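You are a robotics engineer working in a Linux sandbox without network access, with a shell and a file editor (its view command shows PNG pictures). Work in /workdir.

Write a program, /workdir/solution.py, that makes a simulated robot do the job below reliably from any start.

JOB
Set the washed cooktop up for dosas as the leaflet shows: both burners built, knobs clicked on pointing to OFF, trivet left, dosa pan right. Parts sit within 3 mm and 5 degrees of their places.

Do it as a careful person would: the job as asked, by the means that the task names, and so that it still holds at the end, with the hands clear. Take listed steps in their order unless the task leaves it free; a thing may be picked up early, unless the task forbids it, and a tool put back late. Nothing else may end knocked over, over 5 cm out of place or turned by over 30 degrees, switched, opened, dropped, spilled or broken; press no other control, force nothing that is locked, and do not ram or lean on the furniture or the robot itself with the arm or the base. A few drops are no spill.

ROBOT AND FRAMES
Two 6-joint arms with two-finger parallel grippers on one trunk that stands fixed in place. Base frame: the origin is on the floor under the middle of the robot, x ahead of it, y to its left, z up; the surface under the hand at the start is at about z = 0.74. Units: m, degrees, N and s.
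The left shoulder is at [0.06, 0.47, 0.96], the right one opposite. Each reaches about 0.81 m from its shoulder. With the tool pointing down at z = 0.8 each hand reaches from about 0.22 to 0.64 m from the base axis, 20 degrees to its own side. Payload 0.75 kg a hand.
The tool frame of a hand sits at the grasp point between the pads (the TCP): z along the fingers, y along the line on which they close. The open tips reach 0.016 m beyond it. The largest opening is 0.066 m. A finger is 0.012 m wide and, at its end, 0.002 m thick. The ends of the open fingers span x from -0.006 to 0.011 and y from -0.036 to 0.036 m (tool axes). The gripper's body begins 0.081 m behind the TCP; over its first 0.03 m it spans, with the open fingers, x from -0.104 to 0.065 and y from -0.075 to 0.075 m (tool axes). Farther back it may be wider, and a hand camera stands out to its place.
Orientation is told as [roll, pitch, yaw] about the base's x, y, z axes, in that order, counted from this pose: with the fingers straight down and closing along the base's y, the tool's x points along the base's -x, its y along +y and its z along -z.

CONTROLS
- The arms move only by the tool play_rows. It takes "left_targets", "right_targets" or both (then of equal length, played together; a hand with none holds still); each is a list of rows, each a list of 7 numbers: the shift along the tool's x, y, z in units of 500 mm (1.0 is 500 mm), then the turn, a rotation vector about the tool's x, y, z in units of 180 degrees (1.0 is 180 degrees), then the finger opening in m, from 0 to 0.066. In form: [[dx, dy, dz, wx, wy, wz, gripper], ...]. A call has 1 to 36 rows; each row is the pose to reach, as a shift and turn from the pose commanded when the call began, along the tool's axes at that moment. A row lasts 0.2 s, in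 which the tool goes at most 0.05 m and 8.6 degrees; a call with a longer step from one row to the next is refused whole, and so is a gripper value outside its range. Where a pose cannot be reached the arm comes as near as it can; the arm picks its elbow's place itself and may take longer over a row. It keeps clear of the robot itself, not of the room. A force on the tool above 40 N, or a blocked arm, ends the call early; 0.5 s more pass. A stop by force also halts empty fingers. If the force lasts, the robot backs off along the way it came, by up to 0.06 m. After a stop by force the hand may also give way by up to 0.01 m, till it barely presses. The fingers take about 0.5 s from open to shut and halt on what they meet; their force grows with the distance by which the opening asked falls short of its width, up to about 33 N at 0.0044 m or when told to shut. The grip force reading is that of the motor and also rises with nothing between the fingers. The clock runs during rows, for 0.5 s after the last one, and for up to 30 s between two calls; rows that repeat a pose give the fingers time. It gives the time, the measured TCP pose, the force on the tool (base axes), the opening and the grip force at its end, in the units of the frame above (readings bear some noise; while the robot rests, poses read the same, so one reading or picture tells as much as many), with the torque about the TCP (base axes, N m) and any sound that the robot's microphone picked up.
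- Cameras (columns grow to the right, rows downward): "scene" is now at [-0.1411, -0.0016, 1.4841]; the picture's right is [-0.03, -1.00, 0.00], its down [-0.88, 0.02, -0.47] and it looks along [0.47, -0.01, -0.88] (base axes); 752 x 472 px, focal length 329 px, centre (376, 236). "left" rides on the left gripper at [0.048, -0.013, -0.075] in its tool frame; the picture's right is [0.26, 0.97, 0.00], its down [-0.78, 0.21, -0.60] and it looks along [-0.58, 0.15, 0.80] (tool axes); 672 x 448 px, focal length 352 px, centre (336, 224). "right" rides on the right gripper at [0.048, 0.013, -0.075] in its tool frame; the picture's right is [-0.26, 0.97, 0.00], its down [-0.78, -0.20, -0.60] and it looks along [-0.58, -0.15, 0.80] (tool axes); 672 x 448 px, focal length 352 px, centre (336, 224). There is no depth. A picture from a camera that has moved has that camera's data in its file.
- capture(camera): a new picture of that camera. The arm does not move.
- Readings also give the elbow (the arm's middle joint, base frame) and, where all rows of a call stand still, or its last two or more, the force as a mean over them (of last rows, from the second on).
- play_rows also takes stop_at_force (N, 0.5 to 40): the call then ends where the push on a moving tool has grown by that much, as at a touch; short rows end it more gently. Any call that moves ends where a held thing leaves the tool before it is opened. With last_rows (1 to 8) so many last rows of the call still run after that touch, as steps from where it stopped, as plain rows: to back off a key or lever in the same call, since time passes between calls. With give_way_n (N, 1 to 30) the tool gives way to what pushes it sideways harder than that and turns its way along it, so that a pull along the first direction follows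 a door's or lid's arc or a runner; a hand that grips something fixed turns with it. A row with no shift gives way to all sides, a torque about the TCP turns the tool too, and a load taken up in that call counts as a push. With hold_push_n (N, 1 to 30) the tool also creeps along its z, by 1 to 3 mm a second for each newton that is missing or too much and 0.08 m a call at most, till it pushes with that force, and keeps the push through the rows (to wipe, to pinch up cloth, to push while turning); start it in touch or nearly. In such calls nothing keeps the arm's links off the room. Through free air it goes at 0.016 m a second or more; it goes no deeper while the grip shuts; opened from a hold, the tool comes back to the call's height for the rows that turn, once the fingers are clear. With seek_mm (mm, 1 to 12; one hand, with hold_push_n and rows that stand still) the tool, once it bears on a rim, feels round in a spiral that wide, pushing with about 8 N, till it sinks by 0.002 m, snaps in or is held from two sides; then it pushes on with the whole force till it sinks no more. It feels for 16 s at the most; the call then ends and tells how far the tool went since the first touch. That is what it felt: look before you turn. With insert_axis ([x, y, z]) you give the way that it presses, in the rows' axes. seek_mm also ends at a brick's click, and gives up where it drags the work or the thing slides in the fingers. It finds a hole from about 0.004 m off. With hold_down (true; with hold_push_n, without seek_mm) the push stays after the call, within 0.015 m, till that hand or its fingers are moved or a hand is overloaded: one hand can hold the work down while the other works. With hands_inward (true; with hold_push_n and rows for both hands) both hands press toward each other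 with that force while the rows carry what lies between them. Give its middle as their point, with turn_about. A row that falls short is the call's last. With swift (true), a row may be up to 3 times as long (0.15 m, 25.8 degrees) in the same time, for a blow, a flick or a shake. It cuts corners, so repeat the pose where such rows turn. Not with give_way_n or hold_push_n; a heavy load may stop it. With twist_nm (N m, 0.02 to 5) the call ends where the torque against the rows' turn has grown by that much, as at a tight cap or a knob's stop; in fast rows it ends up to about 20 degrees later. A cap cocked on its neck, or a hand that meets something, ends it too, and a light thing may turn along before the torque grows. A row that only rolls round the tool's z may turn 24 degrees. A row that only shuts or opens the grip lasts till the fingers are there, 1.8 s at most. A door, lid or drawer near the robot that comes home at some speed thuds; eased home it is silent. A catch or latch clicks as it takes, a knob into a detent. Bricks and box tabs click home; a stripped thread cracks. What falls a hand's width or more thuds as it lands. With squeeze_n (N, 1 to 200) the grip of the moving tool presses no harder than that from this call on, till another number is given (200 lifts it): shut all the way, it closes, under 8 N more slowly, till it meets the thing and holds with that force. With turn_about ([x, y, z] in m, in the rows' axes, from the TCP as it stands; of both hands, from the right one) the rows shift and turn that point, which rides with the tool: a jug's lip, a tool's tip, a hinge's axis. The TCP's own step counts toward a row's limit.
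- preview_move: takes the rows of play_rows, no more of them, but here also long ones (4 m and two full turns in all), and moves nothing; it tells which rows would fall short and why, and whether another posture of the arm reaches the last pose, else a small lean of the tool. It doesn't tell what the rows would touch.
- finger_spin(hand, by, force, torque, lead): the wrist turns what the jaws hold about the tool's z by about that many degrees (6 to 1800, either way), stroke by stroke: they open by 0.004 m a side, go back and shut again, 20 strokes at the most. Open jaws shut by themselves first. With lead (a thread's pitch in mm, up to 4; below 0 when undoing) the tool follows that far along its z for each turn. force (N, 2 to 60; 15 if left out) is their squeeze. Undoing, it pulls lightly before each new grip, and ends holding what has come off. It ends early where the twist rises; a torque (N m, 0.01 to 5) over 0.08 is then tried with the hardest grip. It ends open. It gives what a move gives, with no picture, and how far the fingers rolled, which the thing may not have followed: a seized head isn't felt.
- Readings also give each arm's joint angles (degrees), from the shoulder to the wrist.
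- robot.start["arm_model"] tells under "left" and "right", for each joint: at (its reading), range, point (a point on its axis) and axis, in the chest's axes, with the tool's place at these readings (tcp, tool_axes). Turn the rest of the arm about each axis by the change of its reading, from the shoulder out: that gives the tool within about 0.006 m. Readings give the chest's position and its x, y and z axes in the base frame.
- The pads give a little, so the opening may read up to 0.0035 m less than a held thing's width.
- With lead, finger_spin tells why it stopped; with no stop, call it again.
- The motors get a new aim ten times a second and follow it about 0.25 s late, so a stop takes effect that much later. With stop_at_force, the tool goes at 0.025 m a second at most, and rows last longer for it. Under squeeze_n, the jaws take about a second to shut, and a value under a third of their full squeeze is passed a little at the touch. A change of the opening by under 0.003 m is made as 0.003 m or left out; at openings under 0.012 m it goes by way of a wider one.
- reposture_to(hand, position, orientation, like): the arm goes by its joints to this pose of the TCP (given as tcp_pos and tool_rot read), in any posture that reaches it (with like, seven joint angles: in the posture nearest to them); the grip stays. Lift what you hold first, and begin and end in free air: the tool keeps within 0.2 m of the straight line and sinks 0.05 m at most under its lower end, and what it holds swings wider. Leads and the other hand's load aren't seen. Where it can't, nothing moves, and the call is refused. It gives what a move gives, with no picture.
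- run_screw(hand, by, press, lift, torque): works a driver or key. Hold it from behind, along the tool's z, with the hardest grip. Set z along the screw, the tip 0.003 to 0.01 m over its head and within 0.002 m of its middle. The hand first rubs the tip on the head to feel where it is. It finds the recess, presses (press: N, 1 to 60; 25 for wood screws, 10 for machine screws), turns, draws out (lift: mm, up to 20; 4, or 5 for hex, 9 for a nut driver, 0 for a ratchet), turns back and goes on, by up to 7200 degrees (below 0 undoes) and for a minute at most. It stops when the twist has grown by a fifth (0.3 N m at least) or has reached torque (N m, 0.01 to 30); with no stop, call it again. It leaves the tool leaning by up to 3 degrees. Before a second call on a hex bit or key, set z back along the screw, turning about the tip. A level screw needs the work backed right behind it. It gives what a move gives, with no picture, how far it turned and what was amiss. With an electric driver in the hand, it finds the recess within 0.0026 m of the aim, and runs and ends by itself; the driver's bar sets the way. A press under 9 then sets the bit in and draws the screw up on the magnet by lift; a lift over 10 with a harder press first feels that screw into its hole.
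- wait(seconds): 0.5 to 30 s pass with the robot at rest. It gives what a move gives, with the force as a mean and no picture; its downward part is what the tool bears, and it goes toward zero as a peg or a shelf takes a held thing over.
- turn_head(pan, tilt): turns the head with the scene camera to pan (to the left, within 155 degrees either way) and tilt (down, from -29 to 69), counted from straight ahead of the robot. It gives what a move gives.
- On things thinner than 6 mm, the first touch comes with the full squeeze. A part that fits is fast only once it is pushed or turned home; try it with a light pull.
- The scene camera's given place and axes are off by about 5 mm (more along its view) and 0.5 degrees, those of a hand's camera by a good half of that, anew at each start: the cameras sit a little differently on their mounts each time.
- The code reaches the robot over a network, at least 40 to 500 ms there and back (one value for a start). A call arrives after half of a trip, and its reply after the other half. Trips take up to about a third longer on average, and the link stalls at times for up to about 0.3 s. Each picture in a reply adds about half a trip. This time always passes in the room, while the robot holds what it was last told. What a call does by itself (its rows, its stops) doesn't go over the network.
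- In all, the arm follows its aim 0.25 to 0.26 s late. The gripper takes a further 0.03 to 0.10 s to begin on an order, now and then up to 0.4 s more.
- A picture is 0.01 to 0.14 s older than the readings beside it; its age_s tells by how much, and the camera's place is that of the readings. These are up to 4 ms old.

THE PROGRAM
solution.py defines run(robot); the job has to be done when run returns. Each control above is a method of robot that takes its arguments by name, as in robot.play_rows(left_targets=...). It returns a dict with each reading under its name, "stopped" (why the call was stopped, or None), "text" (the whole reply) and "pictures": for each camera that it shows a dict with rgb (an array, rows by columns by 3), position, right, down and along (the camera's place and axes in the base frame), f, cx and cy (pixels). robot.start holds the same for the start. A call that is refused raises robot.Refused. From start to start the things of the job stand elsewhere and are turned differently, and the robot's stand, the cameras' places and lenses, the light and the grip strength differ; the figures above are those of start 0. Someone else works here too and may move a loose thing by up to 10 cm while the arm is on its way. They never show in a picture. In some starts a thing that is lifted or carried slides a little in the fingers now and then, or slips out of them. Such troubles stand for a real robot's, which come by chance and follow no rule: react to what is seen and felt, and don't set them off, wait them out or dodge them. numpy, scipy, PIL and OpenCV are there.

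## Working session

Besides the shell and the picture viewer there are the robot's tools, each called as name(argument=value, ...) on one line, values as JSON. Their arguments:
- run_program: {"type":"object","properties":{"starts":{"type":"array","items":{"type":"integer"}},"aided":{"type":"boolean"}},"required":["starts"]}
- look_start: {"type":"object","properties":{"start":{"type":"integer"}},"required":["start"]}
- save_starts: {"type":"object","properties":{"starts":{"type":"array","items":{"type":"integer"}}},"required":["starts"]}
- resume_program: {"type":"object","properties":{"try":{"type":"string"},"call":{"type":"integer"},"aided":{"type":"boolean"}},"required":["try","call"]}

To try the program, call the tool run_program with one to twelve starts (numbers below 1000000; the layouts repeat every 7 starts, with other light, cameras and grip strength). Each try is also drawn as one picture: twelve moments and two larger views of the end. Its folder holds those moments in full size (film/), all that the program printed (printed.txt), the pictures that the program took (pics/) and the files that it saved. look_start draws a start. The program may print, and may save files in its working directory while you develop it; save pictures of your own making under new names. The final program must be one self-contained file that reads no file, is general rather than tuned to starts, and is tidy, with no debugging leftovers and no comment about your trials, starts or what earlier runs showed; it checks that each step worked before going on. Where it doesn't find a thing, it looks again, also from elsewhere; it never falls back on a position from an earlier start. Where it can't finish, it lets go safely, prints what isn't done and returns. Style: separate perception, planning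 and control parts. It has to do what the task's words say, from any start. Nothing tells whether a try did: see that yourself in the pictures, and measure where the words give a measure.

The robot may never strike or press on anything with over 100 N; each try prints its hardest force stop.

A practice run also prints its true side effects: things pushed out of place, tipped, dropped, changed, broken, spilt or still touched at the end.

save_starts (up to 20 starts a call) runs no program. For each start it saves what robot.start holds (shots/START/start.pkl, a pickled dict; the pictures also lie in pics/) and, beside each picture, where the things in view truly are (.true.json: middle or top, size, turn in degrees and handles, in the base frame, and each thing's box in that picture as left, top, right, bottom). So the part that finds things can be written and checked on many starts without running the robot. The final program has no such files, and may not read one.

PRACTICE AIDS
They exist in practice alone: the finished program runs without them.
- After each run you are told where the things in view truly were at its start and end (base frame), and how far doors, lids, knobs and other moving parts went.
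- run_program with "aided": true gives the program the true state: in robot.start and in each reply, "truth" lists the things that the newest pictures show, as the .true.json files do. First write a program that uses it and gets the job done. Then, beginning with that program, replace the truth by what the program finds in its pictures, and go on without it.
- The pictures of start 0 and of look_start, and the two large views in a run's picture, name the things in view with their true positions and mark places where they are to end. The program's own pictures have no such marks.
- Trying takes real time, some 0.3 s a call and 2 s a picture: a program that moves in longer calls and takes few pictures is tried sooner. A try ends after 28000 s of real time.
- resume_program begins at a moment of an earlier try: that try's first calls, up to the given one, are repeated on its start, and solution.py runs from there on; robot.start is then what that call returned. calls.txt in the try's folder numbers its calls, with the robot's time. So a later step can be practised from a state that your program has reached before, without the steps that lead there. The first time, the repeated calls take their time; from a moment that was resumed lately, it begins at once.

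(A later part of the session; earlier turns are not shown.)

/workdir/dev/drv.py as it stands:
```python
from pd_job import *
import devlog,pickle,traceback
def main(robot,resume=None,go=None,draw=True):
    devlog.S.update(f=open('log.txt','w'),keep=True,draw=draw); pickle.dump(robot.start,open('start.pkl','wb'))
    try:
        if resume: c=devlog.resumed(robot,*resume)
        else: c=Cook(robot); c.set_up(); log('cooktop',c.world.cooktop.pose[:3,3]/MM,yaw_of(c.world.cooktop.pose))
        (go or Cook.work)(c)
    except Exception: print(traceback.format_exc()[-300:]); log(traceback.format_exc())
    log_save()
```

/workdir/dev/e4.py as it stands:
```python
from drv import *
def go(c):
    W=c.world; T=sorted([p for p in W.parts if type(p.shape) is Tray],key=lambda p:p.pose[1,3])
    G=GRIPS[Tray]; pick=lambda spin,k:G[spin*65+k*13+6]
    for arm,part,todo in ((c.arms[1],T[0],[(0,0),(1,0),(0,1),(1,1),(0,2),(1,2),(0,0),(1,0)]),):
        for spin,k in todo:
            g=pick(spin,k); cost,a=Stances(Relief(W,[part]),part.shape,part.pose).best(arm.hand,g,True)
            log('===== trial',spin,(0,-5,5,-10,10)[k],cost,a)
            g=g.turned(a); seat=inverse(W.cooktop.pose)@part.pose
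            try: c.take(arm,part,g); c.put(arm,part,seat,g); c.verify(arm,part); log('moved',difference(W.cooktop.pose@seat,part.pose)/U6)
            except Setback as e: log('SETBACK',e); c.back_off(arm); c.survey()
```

View /workdir/tmp/a.png

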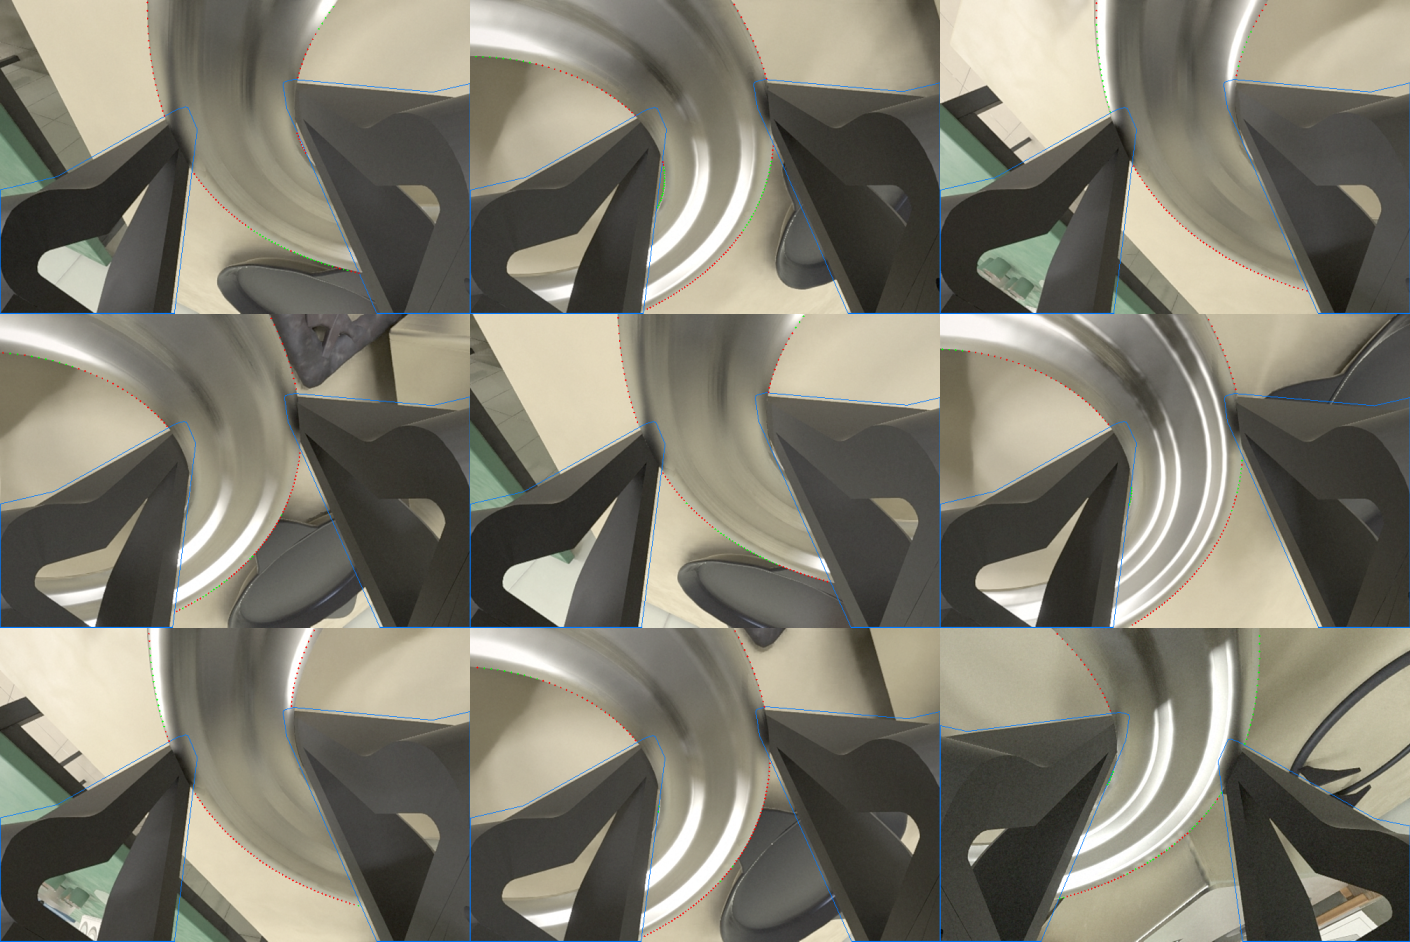

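```bash
cd /workdir; wc -l dev/p*.py dev/drv.py dev/devlog.py dev/e4.py; cat dev/p0_geometry.py dev/p1_edges.py
```

```text
   117 dev/p0_geometry.py
   354 dev/p1_edges.py
    59 dev/p2_gripper.py
    62 dev/p3_kinematics.py
   184 dev/p4_shapes.py
   223 dev/p5_world.py
   103 dev/p6_search.py
   173 dev/p7_paths.py
   173 dev/p8_grips.py
   121 dev/p8b_pan.py
   177 dev/p9_arm.py
   132 dev/pa_looks.py
   184 dev/pb_hands.py
     9 dev/pc_pan.py
   140 dev/pd_job.py
    10 dev/drv.py
    49 dev/devlog.py
    11 dev/e4.py
  2281 total
import copy
import math
from dataclasses import dataclass, replace
from functools import cached_property

import cv2
import numpy as np
from scipy.linalg import block_diag
from scipy.spatial.transform import Rotation
from devlog import log, log_fit, log_call, log_save, log_truth, U6, checkpoint  #dev

# ======================================================================================
# Geometry: poses are 4 x 4 matrices, lengths are in m, named angles in degrees.
# ======================================================================================

MM = 0.001
DEG = np.pi / 180
UP = np.array([0.0, 0.0, 1.0])
FINGERS_DOWN = np.diag([-1.0, 1.0, -1.0])


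def turn(vector):
    return cv2.Rodrigues(np.asarray(vector, float))[0]


def turn_vector(matrix):
    return Rotation.from_matrix(matrix).as_rotvec()


def rot_x(angle):
    cos, sin = math.cos(angle * DEG), math.sin(angle * DEG)
    return np.array([[1, 0, 0], [0, cos, -sin], [0, sin, cos]])


def rot_y(angle):
    cos, sin = math.cos(angle * DEG), math.sin(angle * DEG)
    return np.array([[cos, 0, sin], [0, 1, 0], [-sin, 0, cos]])


def rot_z(angle):
    cos, sin = math.cos(angle * DEG), math.sin(angle * DEG)
    return np.array([[cos, -sin, 0], [sin, cos, 0], [0, 0, 1]])


def pose(position=(0, 0, 0), rotation=None):
    matrix = np.eye(4)
    matrix[:3, 3] = position
    if rotation is not None:
        matrix[:3, :3] = rotation
    return matrix


def flat_pose(x, y, z, yaw=0.0):
    return pose((x, y, z), rot_z(yaw))


def inverse(matrix):
    return pose(-matrix[:3, :3].T @ matrix[:3, 3], matrix[:3, :3].T)


def apply(matrix, points):
    return np.asarray(points) @ matrix[:3, :3].T + matrix[:3, 3]


def shifted(matrix, shift):
    return pose(matrix[:3, 3] + shift, matrix[:3, :3])


def hinge(point, rotation):
    """The motion that turns things about a point."""
    return pose(point - rotation @ point, rotation)


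def nudge(delta):
    """The pose of a small shift delta[:3] and turn delta[3:]."""
    return pose(delta[:3], turn(delta[3:]))


def difference(first, second):
    """The nudge that leads from the first pose to the second, in the first one's axes."""
    step = inverse(first) @ second
    return np.r_[step[:3, 3], turn_vector(step[:3, :3])]


def yaw_of(matrix):
    return np.arctan2(matrix[1, 0] - matrix[0, 1], matrix[0, 0] + matrix[1, 1]) / DEG


def lean_of(matrix):
    return np.arccos(np.clip(matrix[2, 2], -1, 1)) / DEG


def wrap(angle, period=360.0):
    return (angle + period / 2) % period - period / 2


def norm(vector):
    return float(np.linalg.norm(vector))


def unit(vectors):
    return vectors / np.maximum(np.linalg.norm(vectors, axis=-1, keepdims=True), 1e-12)


def spread(shift_mm, turn_deg):
    """Covariance of a nudge from its standard deviations (one or three values each)."""
    return np.diag(np.r_[np.broadcast_to(shift_mm, 3) * MM, np.broadcast_to(turn_deg, 3) * DEG] ** 2)


def adjoint(frame):
    """Turns a nudge of `frame` into the same motion as a nudge of the frame in which `frame` is given."""
    axes = frame[:3, :3]
    return np.block([[axes, np.cross(frame[:3, 3], axes.T).T], [np.zeros((3, 3)), axes]])


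def carry_spread(covariance, frame):
    return adjoint(frame) @ covariance @ adjoint(frame).T
from p0_geometry import *  #dev

# ======================================================================================
# Perception 1: fitting the outline of a known shape to the edges in a picture.
# ======================================================================================

GREY, YELLOW = 0, 1
DIRECTIONS = 16


@dataclass
class Outline:
    """Edge points of a shape. `sign` is +1 where the picture is brighter on the `out` side,
    -1 where it is darker there and 0 where it may be either."""
    points: np.ndarray
    tangent: np.ndarray
    out: np.ndarray
    sign: np.ndarray
    channel: np.ndarray
    weight: np.ndarray

    @staticmethod
    def of(points, tangent, out, sign, channel=GREY, weight=1.0):
        count = len(points)
        return Outline(points, np.broadcast_to(tangent, (count, 3)), np.broadcast_to(out, (count, 3)),
                       np.full(count, sign), np.full(count, channel), np.full(count, weight))

    @staticmethod
    def join(outlines):
        return Outline(*(np.concatenate(column) for column in zip(*(vars(o).values() for o in outlines))))

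    def __getitem__(self, keep):
        return Outline(*(column[keep] for column in vars(self).values()))

    def __len__(self):
        return len(self.points)

    def moved(self, frame):
        axes = frame[:3, :3].T
        return Outline(apply(frame, self.points), self.tangent @ axes, self.out @ axes,
                       self.sign, self.channel, self.weight)


class Picture:
    """A camera picture; `blocked` marks the pixels that the robot itself covers."""

    def __init__(self, data):
        self.focal = float(data["f"])
        self.centre = np.array([data["cx"] - 0.5, data["cy"] - 0.5])
        left, _, right = np.linalg.svd(np.array([data["right"], data["down"], data["along"]], float).T)
        self.camera = pose(data["position"], left @ right)
        self.prepare(data["rgb"])

    def with_pixels(self, rgb):
        other = copy.copy(self)
        other.prepare(rgb)
        return other

    def prepare(self, rgb):
        self.rgb = np.uint8(rgb)
        self.height, self.width = self.rgb.shape[:2]
        self.blocked = np.zeros((self.height, self.width), np.uint8)
        colour = self.rgb.astype(np.float32)
        grey = cv2.GaussianBlur(colour @ np.float32([0.33, 0.45, 0.22]), (0, 0), 0.7)
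        self.white = float(np.percentile(grey[::4, ::4], 90))
        smooth = cv2.GaussianBlur(colour, (0, 0), 0.9)
        yellow = 200 * (smooth[..., 0] - smooth[..., 2]) / (smooth[..., 0] + smooth[..., 2] + 40)
        self.channels = [grey * np.float32(200 / self.white), yellow]
        self.scales = [cv2.GaussianBlur(self.channels[GREY], (0, 0), 2) * 0.035 + 1.2, np.full_like(yellow, 5.0)]
        self._maps = {}

    def project(self, points):
        """Pixels of points that are given in the camera's frame."""
        return self.centre + self.focal * points[..., :2] / np.maximum(points[..., 2:], 1e-3)

    def rays(self, pixels):
        plane = (np.asarray(pixels, float) - self.centre) / self.focal
        return np.concatenate([plane, np.ones_like(plane[..., :1])], -1)

    def sample(self, image, pixels):
        flat = np.float32(pixels).reshape(len(pixels), -1, 2)
        values = cv2.remap(image, flat[..., 0], flat[..., 1], cv2.INTER_LINEAR, borderMode=cv2.BORDER_REPLICATE)
        return values.reshape(pixels.shape[:-1])

    def shows(self, pixels, mask=None, border=3):
        column, row = np.moveaxis(np.rint(np.clip(pixels, -1, 9999)).astype(np.int32), -1, 0)
        inside = (column >= border) & (column < self.width - border) & (row >= border) & (row < self.height - border)
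        mask = self.blocked if mask is None else mask
        return inside & (mask[np.clip(row, 0, self.height - 1), np.clip(column, 0, self.width - 1)] == 0)

    def edge_maps(self, channel, radius):
        """For each direction, how well an edge that faces that way shows within `radius` pixels;
        the second half of the stack is for edges of either sign."""
        if (channel, 0) not in self._maps:
            image = cv2.GaussianBlur(self.channels[channel], (0, 0), 0.7)
            across, down = (cv2.Sobel(image, cv2.CV_32F, *axis, scale=1 / 8) for axis in ((1, 0), (0, 1)))
            size = np.hypot(across, down) + 1e-6
            strength = size ** 2 / (size ** 2 + self.scales[channel] ** 2)
            maps = []
            for angle in np.arange(DIRECTIONS) * 2 * np.pi / DIRECTIONS:
                facing = (across * np.float32(np.cos(angle)) + down * np.float32(np.sin(angle))) / size
                maps.append(np.uint8(255 * strength * np.clip((facing - 0.82) / 0.14, 0, 1)))
            half = DIRECTIONS // 2
            self._maps[channel, 0] = maps + [np.maximum(maps[i], maps[i + half]) for i in range(half)]
        if (channel, radius) not in self._maps:
            kernel = cv2.getStructuringElement(cv2.MORPH_ELLIPSE, (2 * radius + 1,) * 2)
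            self._maps[channel, radius] = np.array([cv2.dilate(m, kernel) for m in self._maps[channel, 0]])
        return self._maps[channel, radius]


@dataclass
class Fit:
    """A shape's pose in the camera's frame, with the share of its outline that was found there."""
    pose: np.ndarray
    covariance: np.ndarray
    support: float = 0.0
    length: float = 0.0
    surprise: float = 0.0

    @property
    def merit(self):
        return self.support - 0.004 * self.surprise ** 2


class Trace:
    """An outline as it falls on the picture: pixels, normals, and their change with a nudge."""

    def __init__(self, picture, outline, placed, mask=None, whole=False, most=np.inf, step=2.5):
        points = apply(placed, outline.points)
        pixels = picture.project(points)
        keep = np.flatnonzero((points[:, 2] > 0.02) & (whole | picture.shows(pixels, mask)))
        keep = keep[np.linspace(0, len(keep) - 1, min(len(keep), most)).astype(int)]
        outline, points, pixels = outline[keep], points[keep], pixels[keep]
        depth = points[:, 2]
        slope = np.zeros((len(points), 2, 3))
        slope[:, 0, 0] = slope[:, 1, 1] = 1
        slope[:, :, 2] = -points[:, :2] / depth[:, None]
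        slope = (slope * (picture.focal / depth)[:, None, None]) @ placed[:3, :3]
        along = np.einsum("nij,nj->ni", slope, outline.tangent)
        normal = unit(np.c_[along[:, 1], -along[:, 0]])
        normal *= np.where(np.einsum("ni,nij,nj->n", normal, slope, outline.out) < 0, -1, 1)[:, None]
        self.outline, self.points, self.pixels, self.normal = outline, points, pixels, normal
        self.weight = outline.weight * np.minimum(np.linalg.norm(along, axis=1) / step, 1.0)
        self.motion = np.concatenate([slope, np.cross(outline.points[:, None], slope)], axis=2)
        self.across = np.einsum("ni,nij->nj", normal, self.motion)


def nearest_edges(picture, trace, reach):
    """For each point: the offset along its normal to the likeliest edge, and how clear that edge is."""
    offsets = np.arange(-np.ceil(reach) - 2, np.ceil(reach) + 2.1, 0.5)
    along = trace.normal[:, ::-1] * [1, -1]
    pixels = (trace.pixels[:, None, None] + offsets[None, :, None, None] * trace.normal[:, None, None]
              + np.array([-1.2, 0, 1.2])[None, None, :, None] * along[:, None, None])
    slope = np.zeros((len(pixels), len(offsets) - 2))
    for channel in np.unique(trace.outline.channel):
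        these = trace.outline.channel == channel
        profile = picture.sample(picture.channels[channel], pixels[these]).mean(2)
        scale = picture.sample(picture.scales[channel], trace.pixels[these][:, None])
        slope[these] = (profile[:, 2:] - profile[:, :-2]) / scale
    sign = trace.outline.sign[:, None]
    slope = np.where(sign == 0, np.abs(slope), np.maximum(slope * sign, 0))
    slope = cv2.GaussianBlur(slope, (5, 1), 0.9)
    before, middle, after = slope[:, :-2], slope[:, 1:-1], slope[:, 2:]
    place = offsets[2:-2] + 0.25 * (after - before) / np.maximum(2 * middle - before - after, 1e-6)
    clear = np.where((middle >= before) & (middle > after), middle ** 2 / (middle ** 2 + 1), 0)
    best = np.argmax(clear * middle ** 0.25 * np.exp(-(place / reach) ** 2), axis=1)
    rows = np.arange(len(best))
    return np.clip(place[rows, best], -2 * reach, 2 * reach), clear[rows, best]


def refine(picture, shape, start, expected, covariance, mask=None, reaches=(6, 4, 3, 2, 1.5, 1.5)):
    """Pulls the shape's outline from `start` onto the picture's edges, held by what was expected."""
    placed, stiffness = start, np.linalg.inv(covariance)
    slack = max(1.2, shape.roughness * picture.focal / norm(start[:3, 3]))
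    for reach in np.maximum(reaches, 1.25 * slack):
        trace = Trace(picture, shape.outline(inverse(placed)[:3, 3]), placed, mask)
        if len(trace.pixels) < 8:
            return Fit(expected, covariance)
        offset, clear = nearest_edges(picture, trace, reach)
        gone, step = difference(expected, placed), np.zeros(6)
        for _ in range(4):
            miss = offset - trace.across @ step
            weight = trace.weight * clear / (1 + (miss / (0.4 * reach)) ** 2) ** 2 / (0.5 * reach) ** 2
            information = (trace.across.T * weight) @ trace.across + stiffness
            step = np.linalg.solve(information, (trace.across.T * weight) @ offset - stiffness @ gone)
        placed = placed @ nudge(step)
    found = np.minimum(1.6 * clear, 1) * np.exp(-(miss / slack) ** 2)
    gone = difference(expected, placed)
    length = float(trace.weight.sum())
    return Fit(placed, np.linalg.inv(information), float(found @ trace.weight) / (length + 5), length,
               float(np.sqrt(gone @ stiffness @ gone)))


def edge_strength(picture, trace, pixels, radius):
    """How well each of the trace's points lies on an edge, for each set of pixels in `pixels`."""
    sign = trace.outline.sign
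    facing = trace.normal * np.where(sign < 0, -1, 1)[:, None]
    layer = np.rint(np.arctan2(facing[:, 1], facing[:, 0]) * DIRECTIONS / (2 * np.pi)).astype(int) % DIRECTIONS
    layer = np.where(sign == 0, DIRECTIONS + layer % (DIRECTIONS // 2), layer)
    column = np.clip(np.rint(pixels[..., 0]).astype(np.int32), 0, picture.width - 1)
    row = np.clip(np.rint(pixels[..., 1]).astype(np.int32), 0, picture.height - 1)
    strength = np.zeros(row.shape, np.float32)
    for channel in np.unique(trace.outline.channel):
        these = trace.outline.channel == channel
        strength[:, these] = picture.edge_maps(channel, radius)[layer[these], row[:, these], column[:, these]]
    return strength / 255


def guesses(picture, shape, expected, covariance, mask, count):
    """The poses within the expected spread at which the outline matches best, on a coarse grid."""
    trace = Trace(picture, shape.outline(inverse(expected)[:3, 3]), expected, mask, most=160)
    if len(trace.pixels) < 8:
        return [], 0
    root = np.linalg.cholesky(covariance)
    share = np.sqrt(trace.weight / trace.weight.sum())[:, None]
    _, sizes, axes = np.linalg.svd(share * trace.across @ root, full_matrices=False)
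    for radius in (2, 3, 4, 6, 8, 11):
        halves = np.floor(2.6 * sizes / radius + 0.4).astype(int)
        if np.prod(2.0 * halves + 1) < 16000:
            break
    grid = np.stack(np.meshgrid(*(np.arange(-h, h + 1) * radius / max(s, 1e-9) for h, s in zip(halves, sizes))), -1)
    grid = grid.reshape(-1, 6)
    grid = grid[np.linalg.norm(grid, axis=1) < 3.3]
    deltas = grid @ axes @ root.T
    pixels = np.float32(trace.pixels) + (np.float32(deltas) @ np.float32(trace.motion).reshape(-1, 6).T
                                         ).reshape(len(grid), -1, 2)
    score = edge_strength(picture, trace, pixels, radius) @ trace.weight / trace.weight.sum() - 0.006 * (grid ** 2).sum(1)
    best = []
    for _ in range(count if radius < 6 else 3 * count):
        index = np.argmax(score)
        if np.isfinite(score[index]):
            best.append(expected @ nudge(deltas[index]))
        score[np.linalg.norm((grid - grid[index]) * sizes, axis=1) < 1.8 * radius] = -np.inf
    return best, radius


def locate(picture, shape, expected, covariance, mask=None, count=4):
    """Finds the shape near its expected pose (camera frame); `covariance` is in the shape's axes."""
    starts, radius = guesses(picture, shape, expected, covariance, mask, count)
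    reaches = [r for r in (14, 10, 7, 5, 3.5) if r <= 1.8 * radius] + [2.5, 2, 1.5, 1.5]
    fits = [refine(picture, shape, start, expected, covariance, mask, reaches) for start in starts]
    return max(fits, key=lambda fit: fit.merit, default=Fit(expected, covariance))


def circle(radius, height, sign, channel=GREY, weight=1.0, step=1.2 * MM, centre=(0, 0), arc=(0, 360)):
    count = int(np.clip(radius * (arc[1] - arc[0]) * DEG / step, 12, 300))
    angle = (arc[0] + (np.arange(count) + 0.5) * (arc[1] - arc[0]) / count) * DEG
    out = np.c_[np.cos(angle), np.sin(angle), 0 * angle]
    tangent = np.cross(UP, out) * radius * (arc[1] - arc[0]) * DEG / count
    return Outline.of(out * radius + [*centre, height], tangent, out, sign, channel, weight)


def segment(first, last, out, sign, channel=GREY, weight=1.0, step=1.2 * MM, trim=0.6 * MM):
    first, last = np.asarray(first, float), np.asarray(last, float)
    length, along = norm(last - first) - 2 * trim, unit(last - first)
    count = max(1, int(round(length / step)))
    points = first + (trim + (np.arange(count)[:, None] + 0.5) * length / count) * along
    return Outline.of(points, along * length / count, out, sign, channel, weight)


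def chain(corners, sign, **options):
    """The sides between level corners that run counter-clockwise round a thing."""
    corners = np.asarray(corners, float)
    return Outline.join([segment(a, b, np.cross(b - a, UP), sign, **options) for a, b in zip(corners, corners[1:])])


def rectangle(x0, x1, y0, y1, height, sign, **options):
    return chain([(x, y, height) for x, y in ((x0, y0), (x1, y0), (x1, y1), (x0, y1), (x0, y0))], sign, **options)


def flanks(lower, upper, eye, sign, channel=GREY, weight=1.0, centre=(0, 0)):
    """The two silhouette lines of an upright cone between two (radius, height) pairs."""
    slope = (lower[0] - upper[0]) / (upper[1] - lower[1])
    towards = eye[:2] - centre
    cosine = (lower[0] + slope * (lower[1] - eye[2])) / max(norm(towards), 1e-6)
    lines = []
    for side in (-1, 1) if abs(cosine) < 0.98 else ():
        angle = np.arctan2(towards[1], towards[0]) + side * np.arccos(cosine)
        out = np.array([np.cos(angle), np.sin(angle), 0])
        ends = [out * radius + [*centre, height] for radius, height in (lower, upper)]
        lines.append(segment(*ends, out + slope * UP, sign, channel, weight, step=MM))
    return lines


def prism(corners, low, high, eye, sign, **options):
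    """The silhouette of a counter-clockwise polygon that is drawn out along z."""
    corners = np.asarray(corners, float)
    following = np.roll(corners, -1, 0)
    outs = unit(np.cross(np.c_[following - corners, np.zeros(len(corners))], UP))
    facing = ((eye[:2] - corners) * outs[:, :2]).sum(1) > 0
    lines = []
    for index, (first, last, out) in enumerate(zip(corners, following, outs)):
        for height, cap in ((low, -1), (high, 1)):
            if facing[index] != (cap * (eye[2] - height) > 0) and norm(last - first) > 1.5 * MM:
                lines.append(segment((*first, height), (*last, height), out + cap * UP, sign, **options))
        if facing[index] != facing[index - 1] and high - low > 4 * MM:
            lines.append(segment((*first, low), (*first, high), out + outs[index - 1], sign, **options))
    return lines


def silhouette(core, half_width, half_height, eye, side):
    """The outer (side 1) or inner (side -1) silhouette of a level bar of oval section round a core line."""
    out = unit(core.out)
    normal = unit(np.cross(core.tangent, eye - core.points))
    normal *= side * np.where((normal * out).sum(1, keepdims=True) < 0, -1, 1)
    sideways, upward = half_width * (normal * out).sum(1, keepdims=True), half_height * normal[:, 2:]
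    offset = (half_width * sideways * out + half_height * upward * UP) / np.hypot(sideways, upward)
    return replace(core, points=core.points + offset, out=normal)


def tinted(outline, sign, weight=1.0):
    """The same edges as they show in yellowness, which tells a grey thing from its shadow."""
    return Outline.of(outline.points, outline.tangent, outline.out, sign, YELLOW, weight)


class Lathe:
    """A body of revolution, from its counter-clockwise (radius, height) profile in mm."""
    CELL = 0.25

    def __init__(self, profile, rims, step=1.2 * MM):
        self.profile = np.array(profile, float) * MM
        self.rims, self.step = rims, step
        cells = np.int32(np.rint(np.array(profile) / self.CELL))
        inside = np.zeros(cells.max(0)[::-1] + 2, np.uint8)
        cv2.fillPoly(inside, [cells], 1)
        self.inside = cv2.erode(inside, np.ones((3, 3), np.uint8))
        self.inside[0] = 0
        self.steps = np.geomspace(1.2 * MM, 2.2 * self.profile.max(), 26)

    def pierced(self, points, directions):
        samples = (points[:, None] + self.steps[:, None] * unit(directions)[:, None]) / (self.CELL * MM)
        row = np.clip(np.rint(samples[..., 2]), 0, self.inside.shape[0] - 1).astype(int)
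        column = np.minimum(np.rint(np.hypot(samples[..., 0], samples[..., 1])), self.inside.shape[1] - 1).astype(int)
        return self.inside[row, column].any(1)

    def outline(self, eye, sign, channel=GREY, inner_weight=0.5):
        """Silhouettes take the given sign and channel; edges within the body may have either sign."""
        sides = np.roll(self.profile, -1, 0) - self.profile
        normals = unit(sides[:, ::-1] * [1, -1])
        lines = []
        for index in self.rims:
            rim = circle(*self.profile[index], sign, channel, step=self.step)
            radial, upward = normals[index] + normals[index - 1]
            rim.out = rim.out * radial + UP * upward
            lines.append(rim)
        for corner, side in zip(self.profile, sides):
            if side[1] > 3 * MM:
                lines += flanks(corner, corner + side, eye, sign, channel)
        edges = Outline.join(lines)
        edges = edges[~self.pierced(edges.points, eye - edges.points)]
        inner = self.pierced(edges.points, edges.points - eye)
        edges.sign[inner], edges.channel[inner] = 0, GREY
        edges.weight[inner] *= inner_weight
        return edges
```

```bash
cd /workdir; cat dev/p4_shapes.py dev/p5_world.py
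```

```text
from p3_kinematics import *  #dev

# ======================================================================================
# Perception 2: the things of the job. Each has its origin in the middle of its foot.
# `hulls` are convex pieces that cover it; `period` is the turn after which it looks the same.
# ======================================================================================


def rim_points(radius, height, count=16, centre=(0, 0), arc=(0, 360)):
    angle = np.linspace(*arc, count) * DEG
    return np.c_[centre[0] + radius * np.cos(angle), centre[1] + radius * np.sin(angle), np.full(count, height)]


def drum(*rims, count=21):
    """A convex hull round (radius, height) pairs in mm."""
    return np.vstack([rim_points(radius * MM, height * MM, count) for radius, height in rims])


def hoop(*rims):
    """Convex pieces of a ring whose section has these (radius, height) corners in mm."""
    return [np.vstack([rim_points(radius * MM, height * MM, 3, arc=(angle, angle + 20)) for radius, height in rims])
            for angle in range(0, 360, 20)]


def block(xs, ys, zs):
    return np.array([(x, y, z) for x in xs for y in ys for z in zs], float)


PLATFORM = block((-0.3, 0.185), (-0.62, 0.62), (0.835,))
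ARM_BASES = [rim_points(0.11, 1.0, centre=(0.06, 0.47 * side)) for side in (-1, 1)]


class Cooktop:
    """Its origin lies on the top, halfway between the burners; x points to the back."""
    name, period, height, roughness, least_support = "cooktop", 360, 0.0, 0.0, 0.5
    ABOVE_TABLE = 0.0948
    BURNER_Y, DIAL_X, WELL_RADIUS = 0.135, -0.1657, 0.0834
    FRONT, BACK, HALF_WIDTH = -0.2047, 0.1258, 0.2698
    SOCKET_TOP, DIAL_TOP = -0.0428, 0.0019
    LABELS = ((0.037, 0.0), (0.0, 0.0459), (-0.012, -0.0449))
    hulls = [block((FRONT, BACK), (-HALF_WIDTH, HALF_WIDTH), (0,))]
    SURROUNDINGS = (block((0.18, 0.4), (-0.24, 0.24), (0.06,)), block((0.21, 0.4), (-0.24, 0.24), (0.32,)),
                    block((0.39, 0.6), (-1.2, 1.2), (0.6,)), block((0.073, 0.085), (0.27, 0.292), (-0.037,)))

    def __init__(self):
        lines = [rectangle(self.FRONT, self.BACK, -self.HALF_WIDTH, self.HALF_WIDTH, 0, 0, weight=0.25, step=3 * MM)]
        sockets = []
        for y in (-self.BURNER_Y, self.BURNER_Y):
            lines.append(circle(self.WELL_RADIUS, 0, 1, centre=(0, y), step=2 * MM))
            lines.append(circle(0.0265, self.DIAL_TOP, -1, centre=(self.DIAL_X, y), weight=0.5))
            for label_x, label_y in np.add(self.LABELS, (self.DIAL_X, y)):
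                lines.append(rectangle(label_x - 0.0054, label_x + 0.0054, label_y - 0.0139, label_y + 0.0139,
                                       0.0002, 1))
            sockets += [circle(radius, self.SOCKET_TOP, sign, centre=(0, y), weight=0.5)
                        for radius, sign in ((0.024, -1), (0.0184, 1))]
        self.top, self.sockets = Outline.join(lines), Outline.join(sockets)

    def outline(self, eye):
        points = self.sockets.points
        crossing = points + (eye - points) * -points[:, 2:] / (eye[2] - points[:, 2:])
        off_burner = np.hypot(crossing[:, 0], crossing[:, 1] - np.sign(points[:, 1]) * self.BURNER_Y)
        lines = [self.top, self.sockets[off_burner < self.WELL_RADIUS - 3 * MM]]
        for y in (-self.BURNER_Y, self.BURNER_Y):
            lines += flanks((0.0027, 0.003), (0.0027, 0.011), eye, -1, YELLOW, centre=(self.DIAL_X, y))
        return Outline.join(lines)


class Part:
    """A loose part. A search tries it at `scan_turns`; `least_support` of its outline has to show."""
    period, roughness, scan_turns, least_support = 0, 0.0, (0,), 0.45

    @cached_property
    def height(self):
        return max(hull[:, 2].max() for hull in self.hulls)

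    @cached_property
    def skin(self):
        return np.unique(np.vstack(self.hulls).round(5), axis=0)

    @cached_property
    def radius(self):
        return np.hypot(*self.skin[:, :2].T).max()


class Cup(Part):
    name = "burner cup"
    BODY = Lathe([(0, 0), (15, 0), (15, 30.2), (28.7, 45.1), (28.7, 64.7), (10.9, 64.7), (10.9, 69.8), (9.5, 72.2),
                  (0, 72.2)], rims=(1, 3, 4, 5, 6))
    BORE = circle(0.0078, 0.0722, 1)
    hulls = [drum((15, 0), (15, 30)), drum((15, 30), (29, 45), (29, 65)), drum((11, 65), (11, 72.5))]

    def outline(self, eye):
        return Outline.join([self.BODY.outline(eye, 0), self.BORE])


class Crown(Part):
    name = "burner crown"
    BODY = Lathe([(14, 0), (28.4, 0), (28.4, 8.2), (22.8, 15.8), (13.3, 15.8)], rims=range(5))
    hulls = [drum((29, 0), (29, 8.1), (23.2, 15.8))]

    def outline(self, eye):
        return self.BODY.outline(eye, -1, YELLOW)


class Knob(Part):
    """Its pointer shows along x."""
    name, period, scan_turns = "knob", 360, range(0, 360, 30)
    SKIRT = Lathe([(0, 0), (21.5, 0), (20, 13.8), (8, 18.8), (0, 18.8)], rims=(1, 2))
    FIN = np.array([(20, -3.1), (20, 3.1), (0, 5.7), (-19.4, 5.2), (-19.4, -5.2), (0, -5.7)]) * MM
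    TOP = 0.0323
    POINTER = rectangle(0.0037, 0.019, -0.0016, 0.0016, TOP, -1, weight=1.5, trim=0.3 * MM)
    hulls = [drum((22.4, 0), (21, 15)), np.vstack([np.c_[FIN, np.full(6, 0.015)], np.c_[FIN, np.full(6, TOP)]])]

    def outline(self, eye):
        skirt = self.SKIRT.outline(eye, 1, inner_weight=0)
        crossing = skirt.points + (eye - skirt.points) * (0.022 - skirt.points[:, 2:]) / (eye[2] - skirt.points[:, 2:])
        behind_fin = (np.abs(crossing[:, :2]) < (0.028, 0.011)).all(1)
        fin = Outline.join(prism(self.FIN, 0.015, self.TOP, eye, 1))
        clear = ~self.SKIRT.pierced(fin.points, fin.points - eye) & (fin.points[:, 2] > 0.017)
        return Outline.join([skirt[~behind_fin & (skirt.weight > 0)], fin[clear], self.POINTER])


class Tray(Part):
    name, roughness, least_support = "drip tray", 0.8 * MM, 0.3
    RIM, LIP = circle(0.0878, 0.0105, 0, step=1.5 * MM), circle(0.049, 0.0015, 1, step=1.5 * MM)
    hulls = hoop((46.5, 0), (46.5, 4), (89.5, 9), (86, 14))

    def outline(self, eye):
        edges = Outline.join([silhouette(self.RIM, 0.0017, 0.0017, eye, 1),
                              silhouette(self.LIP, 0.0024, 0.0024, eye, -1)])
        return Outline.join([edges, tinted(edges, 1, 0.5)])


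class Support(Part):
    name, period = "pan support", 90
    RING = circle(0.096, 0.0026, 1, step=2 * MM)
    PRONG = np.array([(44, 27.5), (66, 22.5), (84, 11.7), (89, 8), (98, 8), (98, 27.5), (96, 30.8), (45.7, 30.8)]) * MM
    PRONG_FRAMES = [pose(rotation=rot_z(angle) @ rot_x(90)) for angle in (0, 90, 180, 270)]
    hulls = hoop((90.4, 0), (90.4, 7), (102, 7), (102, 0)) + [
        apply(frame, [(r * MM, z * MM, side * MM) for r, z in ((44, 27), (44, 30.8), (98, 30.8), (98, 7), (89, 7))
                      for side in (-1, 1)]) for frame in PRONG_FRAMES]

    def outline(self, eye):
        lines = [silhouette(self.RING, 0.0056, 0.0038, eye, side) for side in (-1, 1)]
        for frame in self.PRONG_FRAMES:
            edges = Outline.join(prism(self.PRONG, -1.1 * MM, 1.1 * MM, apply(inverse(frame), eye), 1)).moved(frame)
            lines.append(edges[edges.points[:, 2] > 0.0125])
        return Outline.join(lines)


class Trivet(Part):
    """Its crossed prongs lie toward +y."""
    name, period, roughness, scan_turns, least_support = "trivet", 360, 1.0 * MM, range(0, 180, 9), 0.3
    OUTSIDE = Outline.join([chain(np.c_[side, (4.3, 4.3)] * MM, 1) for side in (
        ((48.4, -47), (48.4, 47)), ((52, 43), (-52, 43)), ((-48.4, 47), (-48.4, -47)), ((-52, -43), (52, -43)))])
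    INSIDE = Outline.join([chain(np.c_[side, (4.3, 4.3)] * MM, 1) for side in (
        ((47, -21), (47, 6)), ((14, 42.4), (-15, 42.4)), ((-48.4, 8), (-48.4, -20)), ((-27, -42.7), (26, -42.7)))])
    PRONGS = Outline.join([chain(np.c_[corners, np.full(len(corners), 7)] * MM, 1, trim=0.3 * MM) for corners in (
        ((-29.8, -31.1), (-19.7, -21.9), (-23.4, -16.2), (-38.2, -24.3)),
        ((38.4, -25.6), (22.4, -15.1), (15.5, -17.9), (28.5, -30.9)),
        ((-37.5, 10.5), (-34.2, 15.7), (-21, 22.3), (-17.9, 32.5)),
        ((16.9, 32.9), (19.7, 25.2), (18.2, 20.1), (20.8, 15.1), (26.1, 18.8), (34.4, 14), (38.9, 8.2)))])
    hulls = [block(xs, ys, (0, 9)) * MM for side in (-1, 1) for xs, ys in (
        ((39 * side, 57.5 * side), (-52, 0, 52)), ((-57.5, 0, 57.5), (34 * side, 52 * side)),
        ((17 * side, 40 * side), (15, 35)), ((17 * side, 40 * side), (-15, -35)))]

    def outline(self, eye):
        edges = Outline.join([silhouette(self.OUTSIDE, 0.0085, 0.0043, eye, 1),
                              silhouette(self.INSIDE, 0.0085, 0.0043, eye, -1), self.PRONGS])
        return Outline.join([edges, tinted(edges, 1)])


class Pan(Part):
    """Its ears lie along x."""
    name, period = "dosa pan", 180
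    HALF_EAR = np.array([(121.3, -32.4, 21.5), (134.3, -26.9, 22.3), (149.3, -21.2, 23.1), (161.3, -15.3, 23.8),
                         (169.3, -10.2, 24.3), (173.8, -3.9, 24.6)]) * MM
    EAR = np.vstack([HALF_EAR, HALF_EAR[::-1] * [1, -1, 1]])
    EDGES = Outline.join([circle(0.1232, 0.0221, 1, step=2 * MM, arc=(18, 162)), chain(EAR, 1, trim=0)])
    hulls = [drum((100, 0), (125.5, 20.5), (123.5, 24), count=73)] + [
        np.vstack([ear + 1.5 * MM * UP, ear - 3 * MM * UP]) for ear in (EAR, EAR * [-1, 1, 1])]

    def outline(self, eye):
        return Outline.join([self.EDGES, self.EDGES.moved(pose(rotation=rot_z(180)))])
from p4_shapes import *  #dev

# ======================================================================================
# Perception 3: one Kalman filter for the poses of the things and the errors of arms and cameras.
# ======================================================================================

FIT_FLOOR = spread(0.15, 0.05)


def leeway(shape, shift_mm, lean_deg, yaw_deg):
    """The spread of a part's pose; a round part's yaw doesn't matter."""
    return spread(shift_mm, (lean_deg, lean_deg, yaw_deg if shape.period else 0.05))


def slack(held, shift_mm, turn_deg):
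    """The spread of a held part's pose, from how it may shift and turn about the fingertips, in tool axes."""
    return carry_spread(spread(shift_mm, turn_deg), inverse(held) @ pose((0.004, 0, 0.008))) + FIT_FLOOR


class HeadCamera:
    name, least_merit = "scene", 1.3
    prior = spread((5, 5, 8), 0.5)

    def __init__(self):
        self.errors = np.zeros(6)

    def viewpoint(self, picture, errors):
        return picture.camera @ nudge(errors)


class Hand:
    """Where a hand and its camera truly are. `errors` holds the joints' zero offsets, the flex of shoulder
    and elbow, fixed nudges of the arm's foot and tool, and a nudge that only holds near the present posture."""
    least_merit = 1.15
    FOOT, TOOL, LOCAL = slice(8, 14), slice(14, 20), slice(20, 26)
    LOCAL_SPREAD = spread(0.45, 0.15)
    prior = block_diag(np.diag([1.5, 1.3, 1.3, 2.5, 2.5, 3.2, 0.25, 0.3]) ** 2,
                       spread((3, 3, 2), 0.1), spread(0.8, 0.25), LOCAL_SPREAD)

    def __init__(self, name, start):
        self.name, self.side = name, SIDES[name]
        self.linkage = Linkage(self.side, np.add(start["chest position"], start["arm_model"][name]["point"][1]))
        self.told_mount = inverse(read_tool(start, name)) @ Picture(start["pictures"][name]).camera
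        self.mount = nominal_mount(self.side)
        self.errors = np.zeros(len(self.prior))
        self.last_joints = np.zeros(6)

    def offsets(self, joints, errors):
        return errors[:6] + np.r_[0, errors[6:8], 0, 0, 0] * gravity_sag(joints)

    def tool(self, joints, errors=None):
        errors = self.errors if errors is None else errors
        ideal = self.linkage.tool(joints + self.offsets(joints, errors))
        return nudge(errors[self.FOOT]) @ ideal @ nudge(errors[self.TOOL] + errors[self.LOCAL])

    def joints_for(self, tool):
        """The joint readings at which the hand truly has this pose."""
        foot, tip = nudge(self.errors[self.FOOT]), nudge(self.errors[self.TOOL] + self.errors[self.LOCAL])
        ideal = self.linkage.joints(inverse(foot) @ tool @ inverse(tip))
        return ideal - self.offsets(ideal, self.errors)

    def joints_in(self, picture):
        return self.linkage.joints(picture.camera @ inverse(self.told_mount))

    def viewpoint(self, picture, errors):
        return self.tool(self.joints_in(picture), errors) @ self.mount

    def find_mount(self, pictures, gap):
        """Fits the camera's seat to the fingers, which stay dark while the background changes."""
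        backdrop = pictures[0].with_pixels(np.percentile([picture.rgb for picture in pictures], 80, axis=0))
        expected = inverse(nominal_mount(self.side))
        covariance = carry_spread(MOUNT_SPREAD, inverse(expected))
        fit = locate(backdrop, Fingers(gap), expected, covariance, count=6)
        for _ in range(2):
            fit = refine(backdrop, Fingers(gap), fit.pose, expected, covariance, reaches=(8, 5, 3, 2, 1.5, 1.5))
        log("mount", self.name, fit.support, difference(inverse(expected), inverse(fit.pose)) / U6)  #dev
        if fit.support > 0.6:
            self.mount = inverse(fit.pose)
        return fit.support > 0.6


def read_tool(readings, name):
    rotation = Rotation.from_euler("xyz", readings[name + "_tool_rot"], degrees=True).as_matrix()
    return pose(readings[name + "_tcp_pos"], rotation @ FINGERS_DOWN)


@dataclass(eq=False)
class Thing:
    """`pose` is in the base frame (None while unknown), but in the tool frame while a hand holds it."""
    shape: object
    pose: np.ndarray = None
    holder: Hand = None
    prior = np.zeros((6, 6))


@dataclass
class View:
    picture: Picture
    camera: object
    gap: float = 0.0

    @property
    def eye(self):
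        return self.camera.viewpoint(self.picture, self.camera.errors)


class World:
    def __init__(self, start, shapes):
        self.head = HeadCamera()
        self.hands = {name: Hand(name, start) for name in SIDES}
        self.cooktop = Thing(Cooktop())
        self.parts = [Thing(shape) for shape in shapes]
        self.cameras = [self.head, *self.hands.values()]
        members = self.cameras + [self.cooktop] + self.parts
        ends = np.cumsum([len(member.prior) for member in members])
        self.span = {member: np.arange(end - len(member.prior), end) for member, end in zip(members, ends)}
        self.covariance = block_diag(*(member.prior for member in members))

    @property
    def table_height(self):
        return self.cooktop.pose[2, 3] - Cooktop.ABOVE_TABLE

    def put(self, thing, where, covariance, holder=None):
        """Starts a thing's estimate afresh. That of a free part is relative to the cooktop."""
        thing.pose, thing.holder = where, holder
        own, cooktop = self.span[thing], self.span[self.cooktop]
        free = holder is None and thing is not self.cooktop
        tie = adjoint(inverse(where) @ self.cooktop.pose) if free else np.zeros((6, 6))
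        self.covariance[own, :] = tie @ self.covariance[cooktop, :]
        self.covariance[:, own] = self.covariance[:, cooktop] @ tie.T
        self.loosen(thing, covariance)

    def loosen(self, thing, covariance):
        self.covariance[np.ix_(self.span[thing], self.span[thing])] += covariance

    def fade_local_error(self, hand, joints):
        kept = np.exp(-np.abs(joints - hand.last_joints).max() / 30)
        hand.last_joints = joints
        hand.errors[hand.LOCAL] *= kept
        local = self.span[hand][hand.LOCAL]
        self.covariance[local, :] *= kept
        self.covariance[:, local] *= kept
        self.covariance[np.ix_(local, local)] += (1 - kept ** 2) * hand.LOCAL_SPREAD

    def view(self, picture, camera, gap=0.0):
        if camera is not self.head:
            self.fade_local_error(camera, camera.joints_in(picture))
            picture.blocked = widened(Fingers(gap).cover(picture, inverse(camera.mount)), 4)
        return View(picture, camera, gap)

    def relative(self, view, thing, errors):
        """The thing's pose in the camera's frame."""
        if thing.holder is not None:
            return inverse(thing.holder.mount) @ thing.pose
        return inverse(view.camera.viewpoint(view.picture, errors)) @ thing.pose

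    def predict(self, view, thing):
        """Where the thing should show, how sure that is, and how it depends on the filter's state."""
        errors = view.camera.errors
        expected = self.relative(view, thing, errors)
        slopes = np.zeros((6, len(self.covariance)))
        slopes[:, self.span[thing]] = np.eye(6)
        if thing.holder is None:
            for index, step in zip(self.span[view.camera], np.eye(len(errors)) * 1e-5):
                slopes[:, index] = difference(expected, self.relative(view, thing, errors + step)) / 1e-5
        return expected, slopes @ self.covariance @ slopes.T + FIT_FLOOR, slopes

    def hidden(self, view, top, counts):
        """The pixels where the robot, or one of the things that count, may cover what ends at the height `top`."""
        mask, from_base = np.zeros_like(view.picture.blocked), inverse(view.eye)
        for other in filter(counts, [self.cooktop] + self.parts):
            if other.pose is None or other.holder not in (None, view.camera):
                continue
            placed = other.pose if other.holder is None else view.eye @ inverse(other.holder.mount) @ other.pose
            for hull in other.shape.hulls:
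                points = apply(placed, hull)
                if points[:, 2].max() > top - 0.002 and not (other is self.cooktop and top > placed[2, 3] - 0.02):
                    paint_hull(mask, view.picture, apply(from_base, points))
        if top < PLATFORM[0, 2] - 0.01:
            paint_hull(mask, view.picture, apply(from_base, PLATFORM))
        return widened(mask, 2) | view.picture.blocked

    def share_in_sight(self, view, thing):
        """How much of the thing's outline the picture should show."""
        expected = self.relative(view, thing, view.camera.errors)
        if expected[2, 3] < 0.02:
            return 0.0
        outline = thing.shape.outline(inverse(expected)[:3, 3])
        return len(Trace(view.picture, outline, expected, self.mask_for(view, thing)).pixels) / max(len(outline), 1)

    def mask_for(self, view, thing):
        expected = self.relative(view, thing, view.camera.errors)
        return self.hidden(view, (view.eye @ expected)[2, 3] + thing.shape.height, lambda other: other is not thing)

    def match(self, view, thing):
        """How well the thing's outline fits the picture, without taking anything in."""
        return locate(view.picture, thing.shape, *self.predict(view, thing)[:2], self.mask_for(view, thing)).merit

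    def observe(self, view, thing, strictness=1.0):
        """Looks for the thing where it is expected and, if it shows there, takes in what is seen."""
        expected, covariance, slopes = self.predict(view, thing)
        mask = self.mask_for(view, thing)
        fit = locate(view.picture, thing.shape, expected, covariance, mask)
        good = fit.support >= strictness * thing.shape.least_support and fit.length >= 12 and fit.surprise < 5.5
        log_fit(self, view, thing, expected, fit, mask, good)  #dev
        if not good:
            return None
        if fit.surprise > 0.5 and norm(difference(expected, fit.pose)[:3]) > 5 * MM:
            self.correct(self.covariance @ slopes.T @ np.linalg.solve(covariance, difference(expected, fit.pose)))
            expected, covariance, slopes = self.predict(view, thing)
            fit = refine(view.picture, thing.shape, fit.pose, expected, covariance, mask, (2, 1.5))
        gain = self.covariance @ slopes.T @ np.linalg.inv(covariance)
        self.correct(gain @ difference(expected, fit.pose))
        self.covariance -= gain @ (covariance - fit.covariance) @ gain.T
        self.covariance = (self.covariance + self.covariance.T) / 2
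        return fit

    def correct(self, step):
        for camera in self.cameras:
            camera.errors += step[self.span[camera]]
        for thing in [self.cooktop] + self.parts:
            if thing.pose is not None:
                thing.pose = thing.pose @ nudge(step[self.span[thing]])
```

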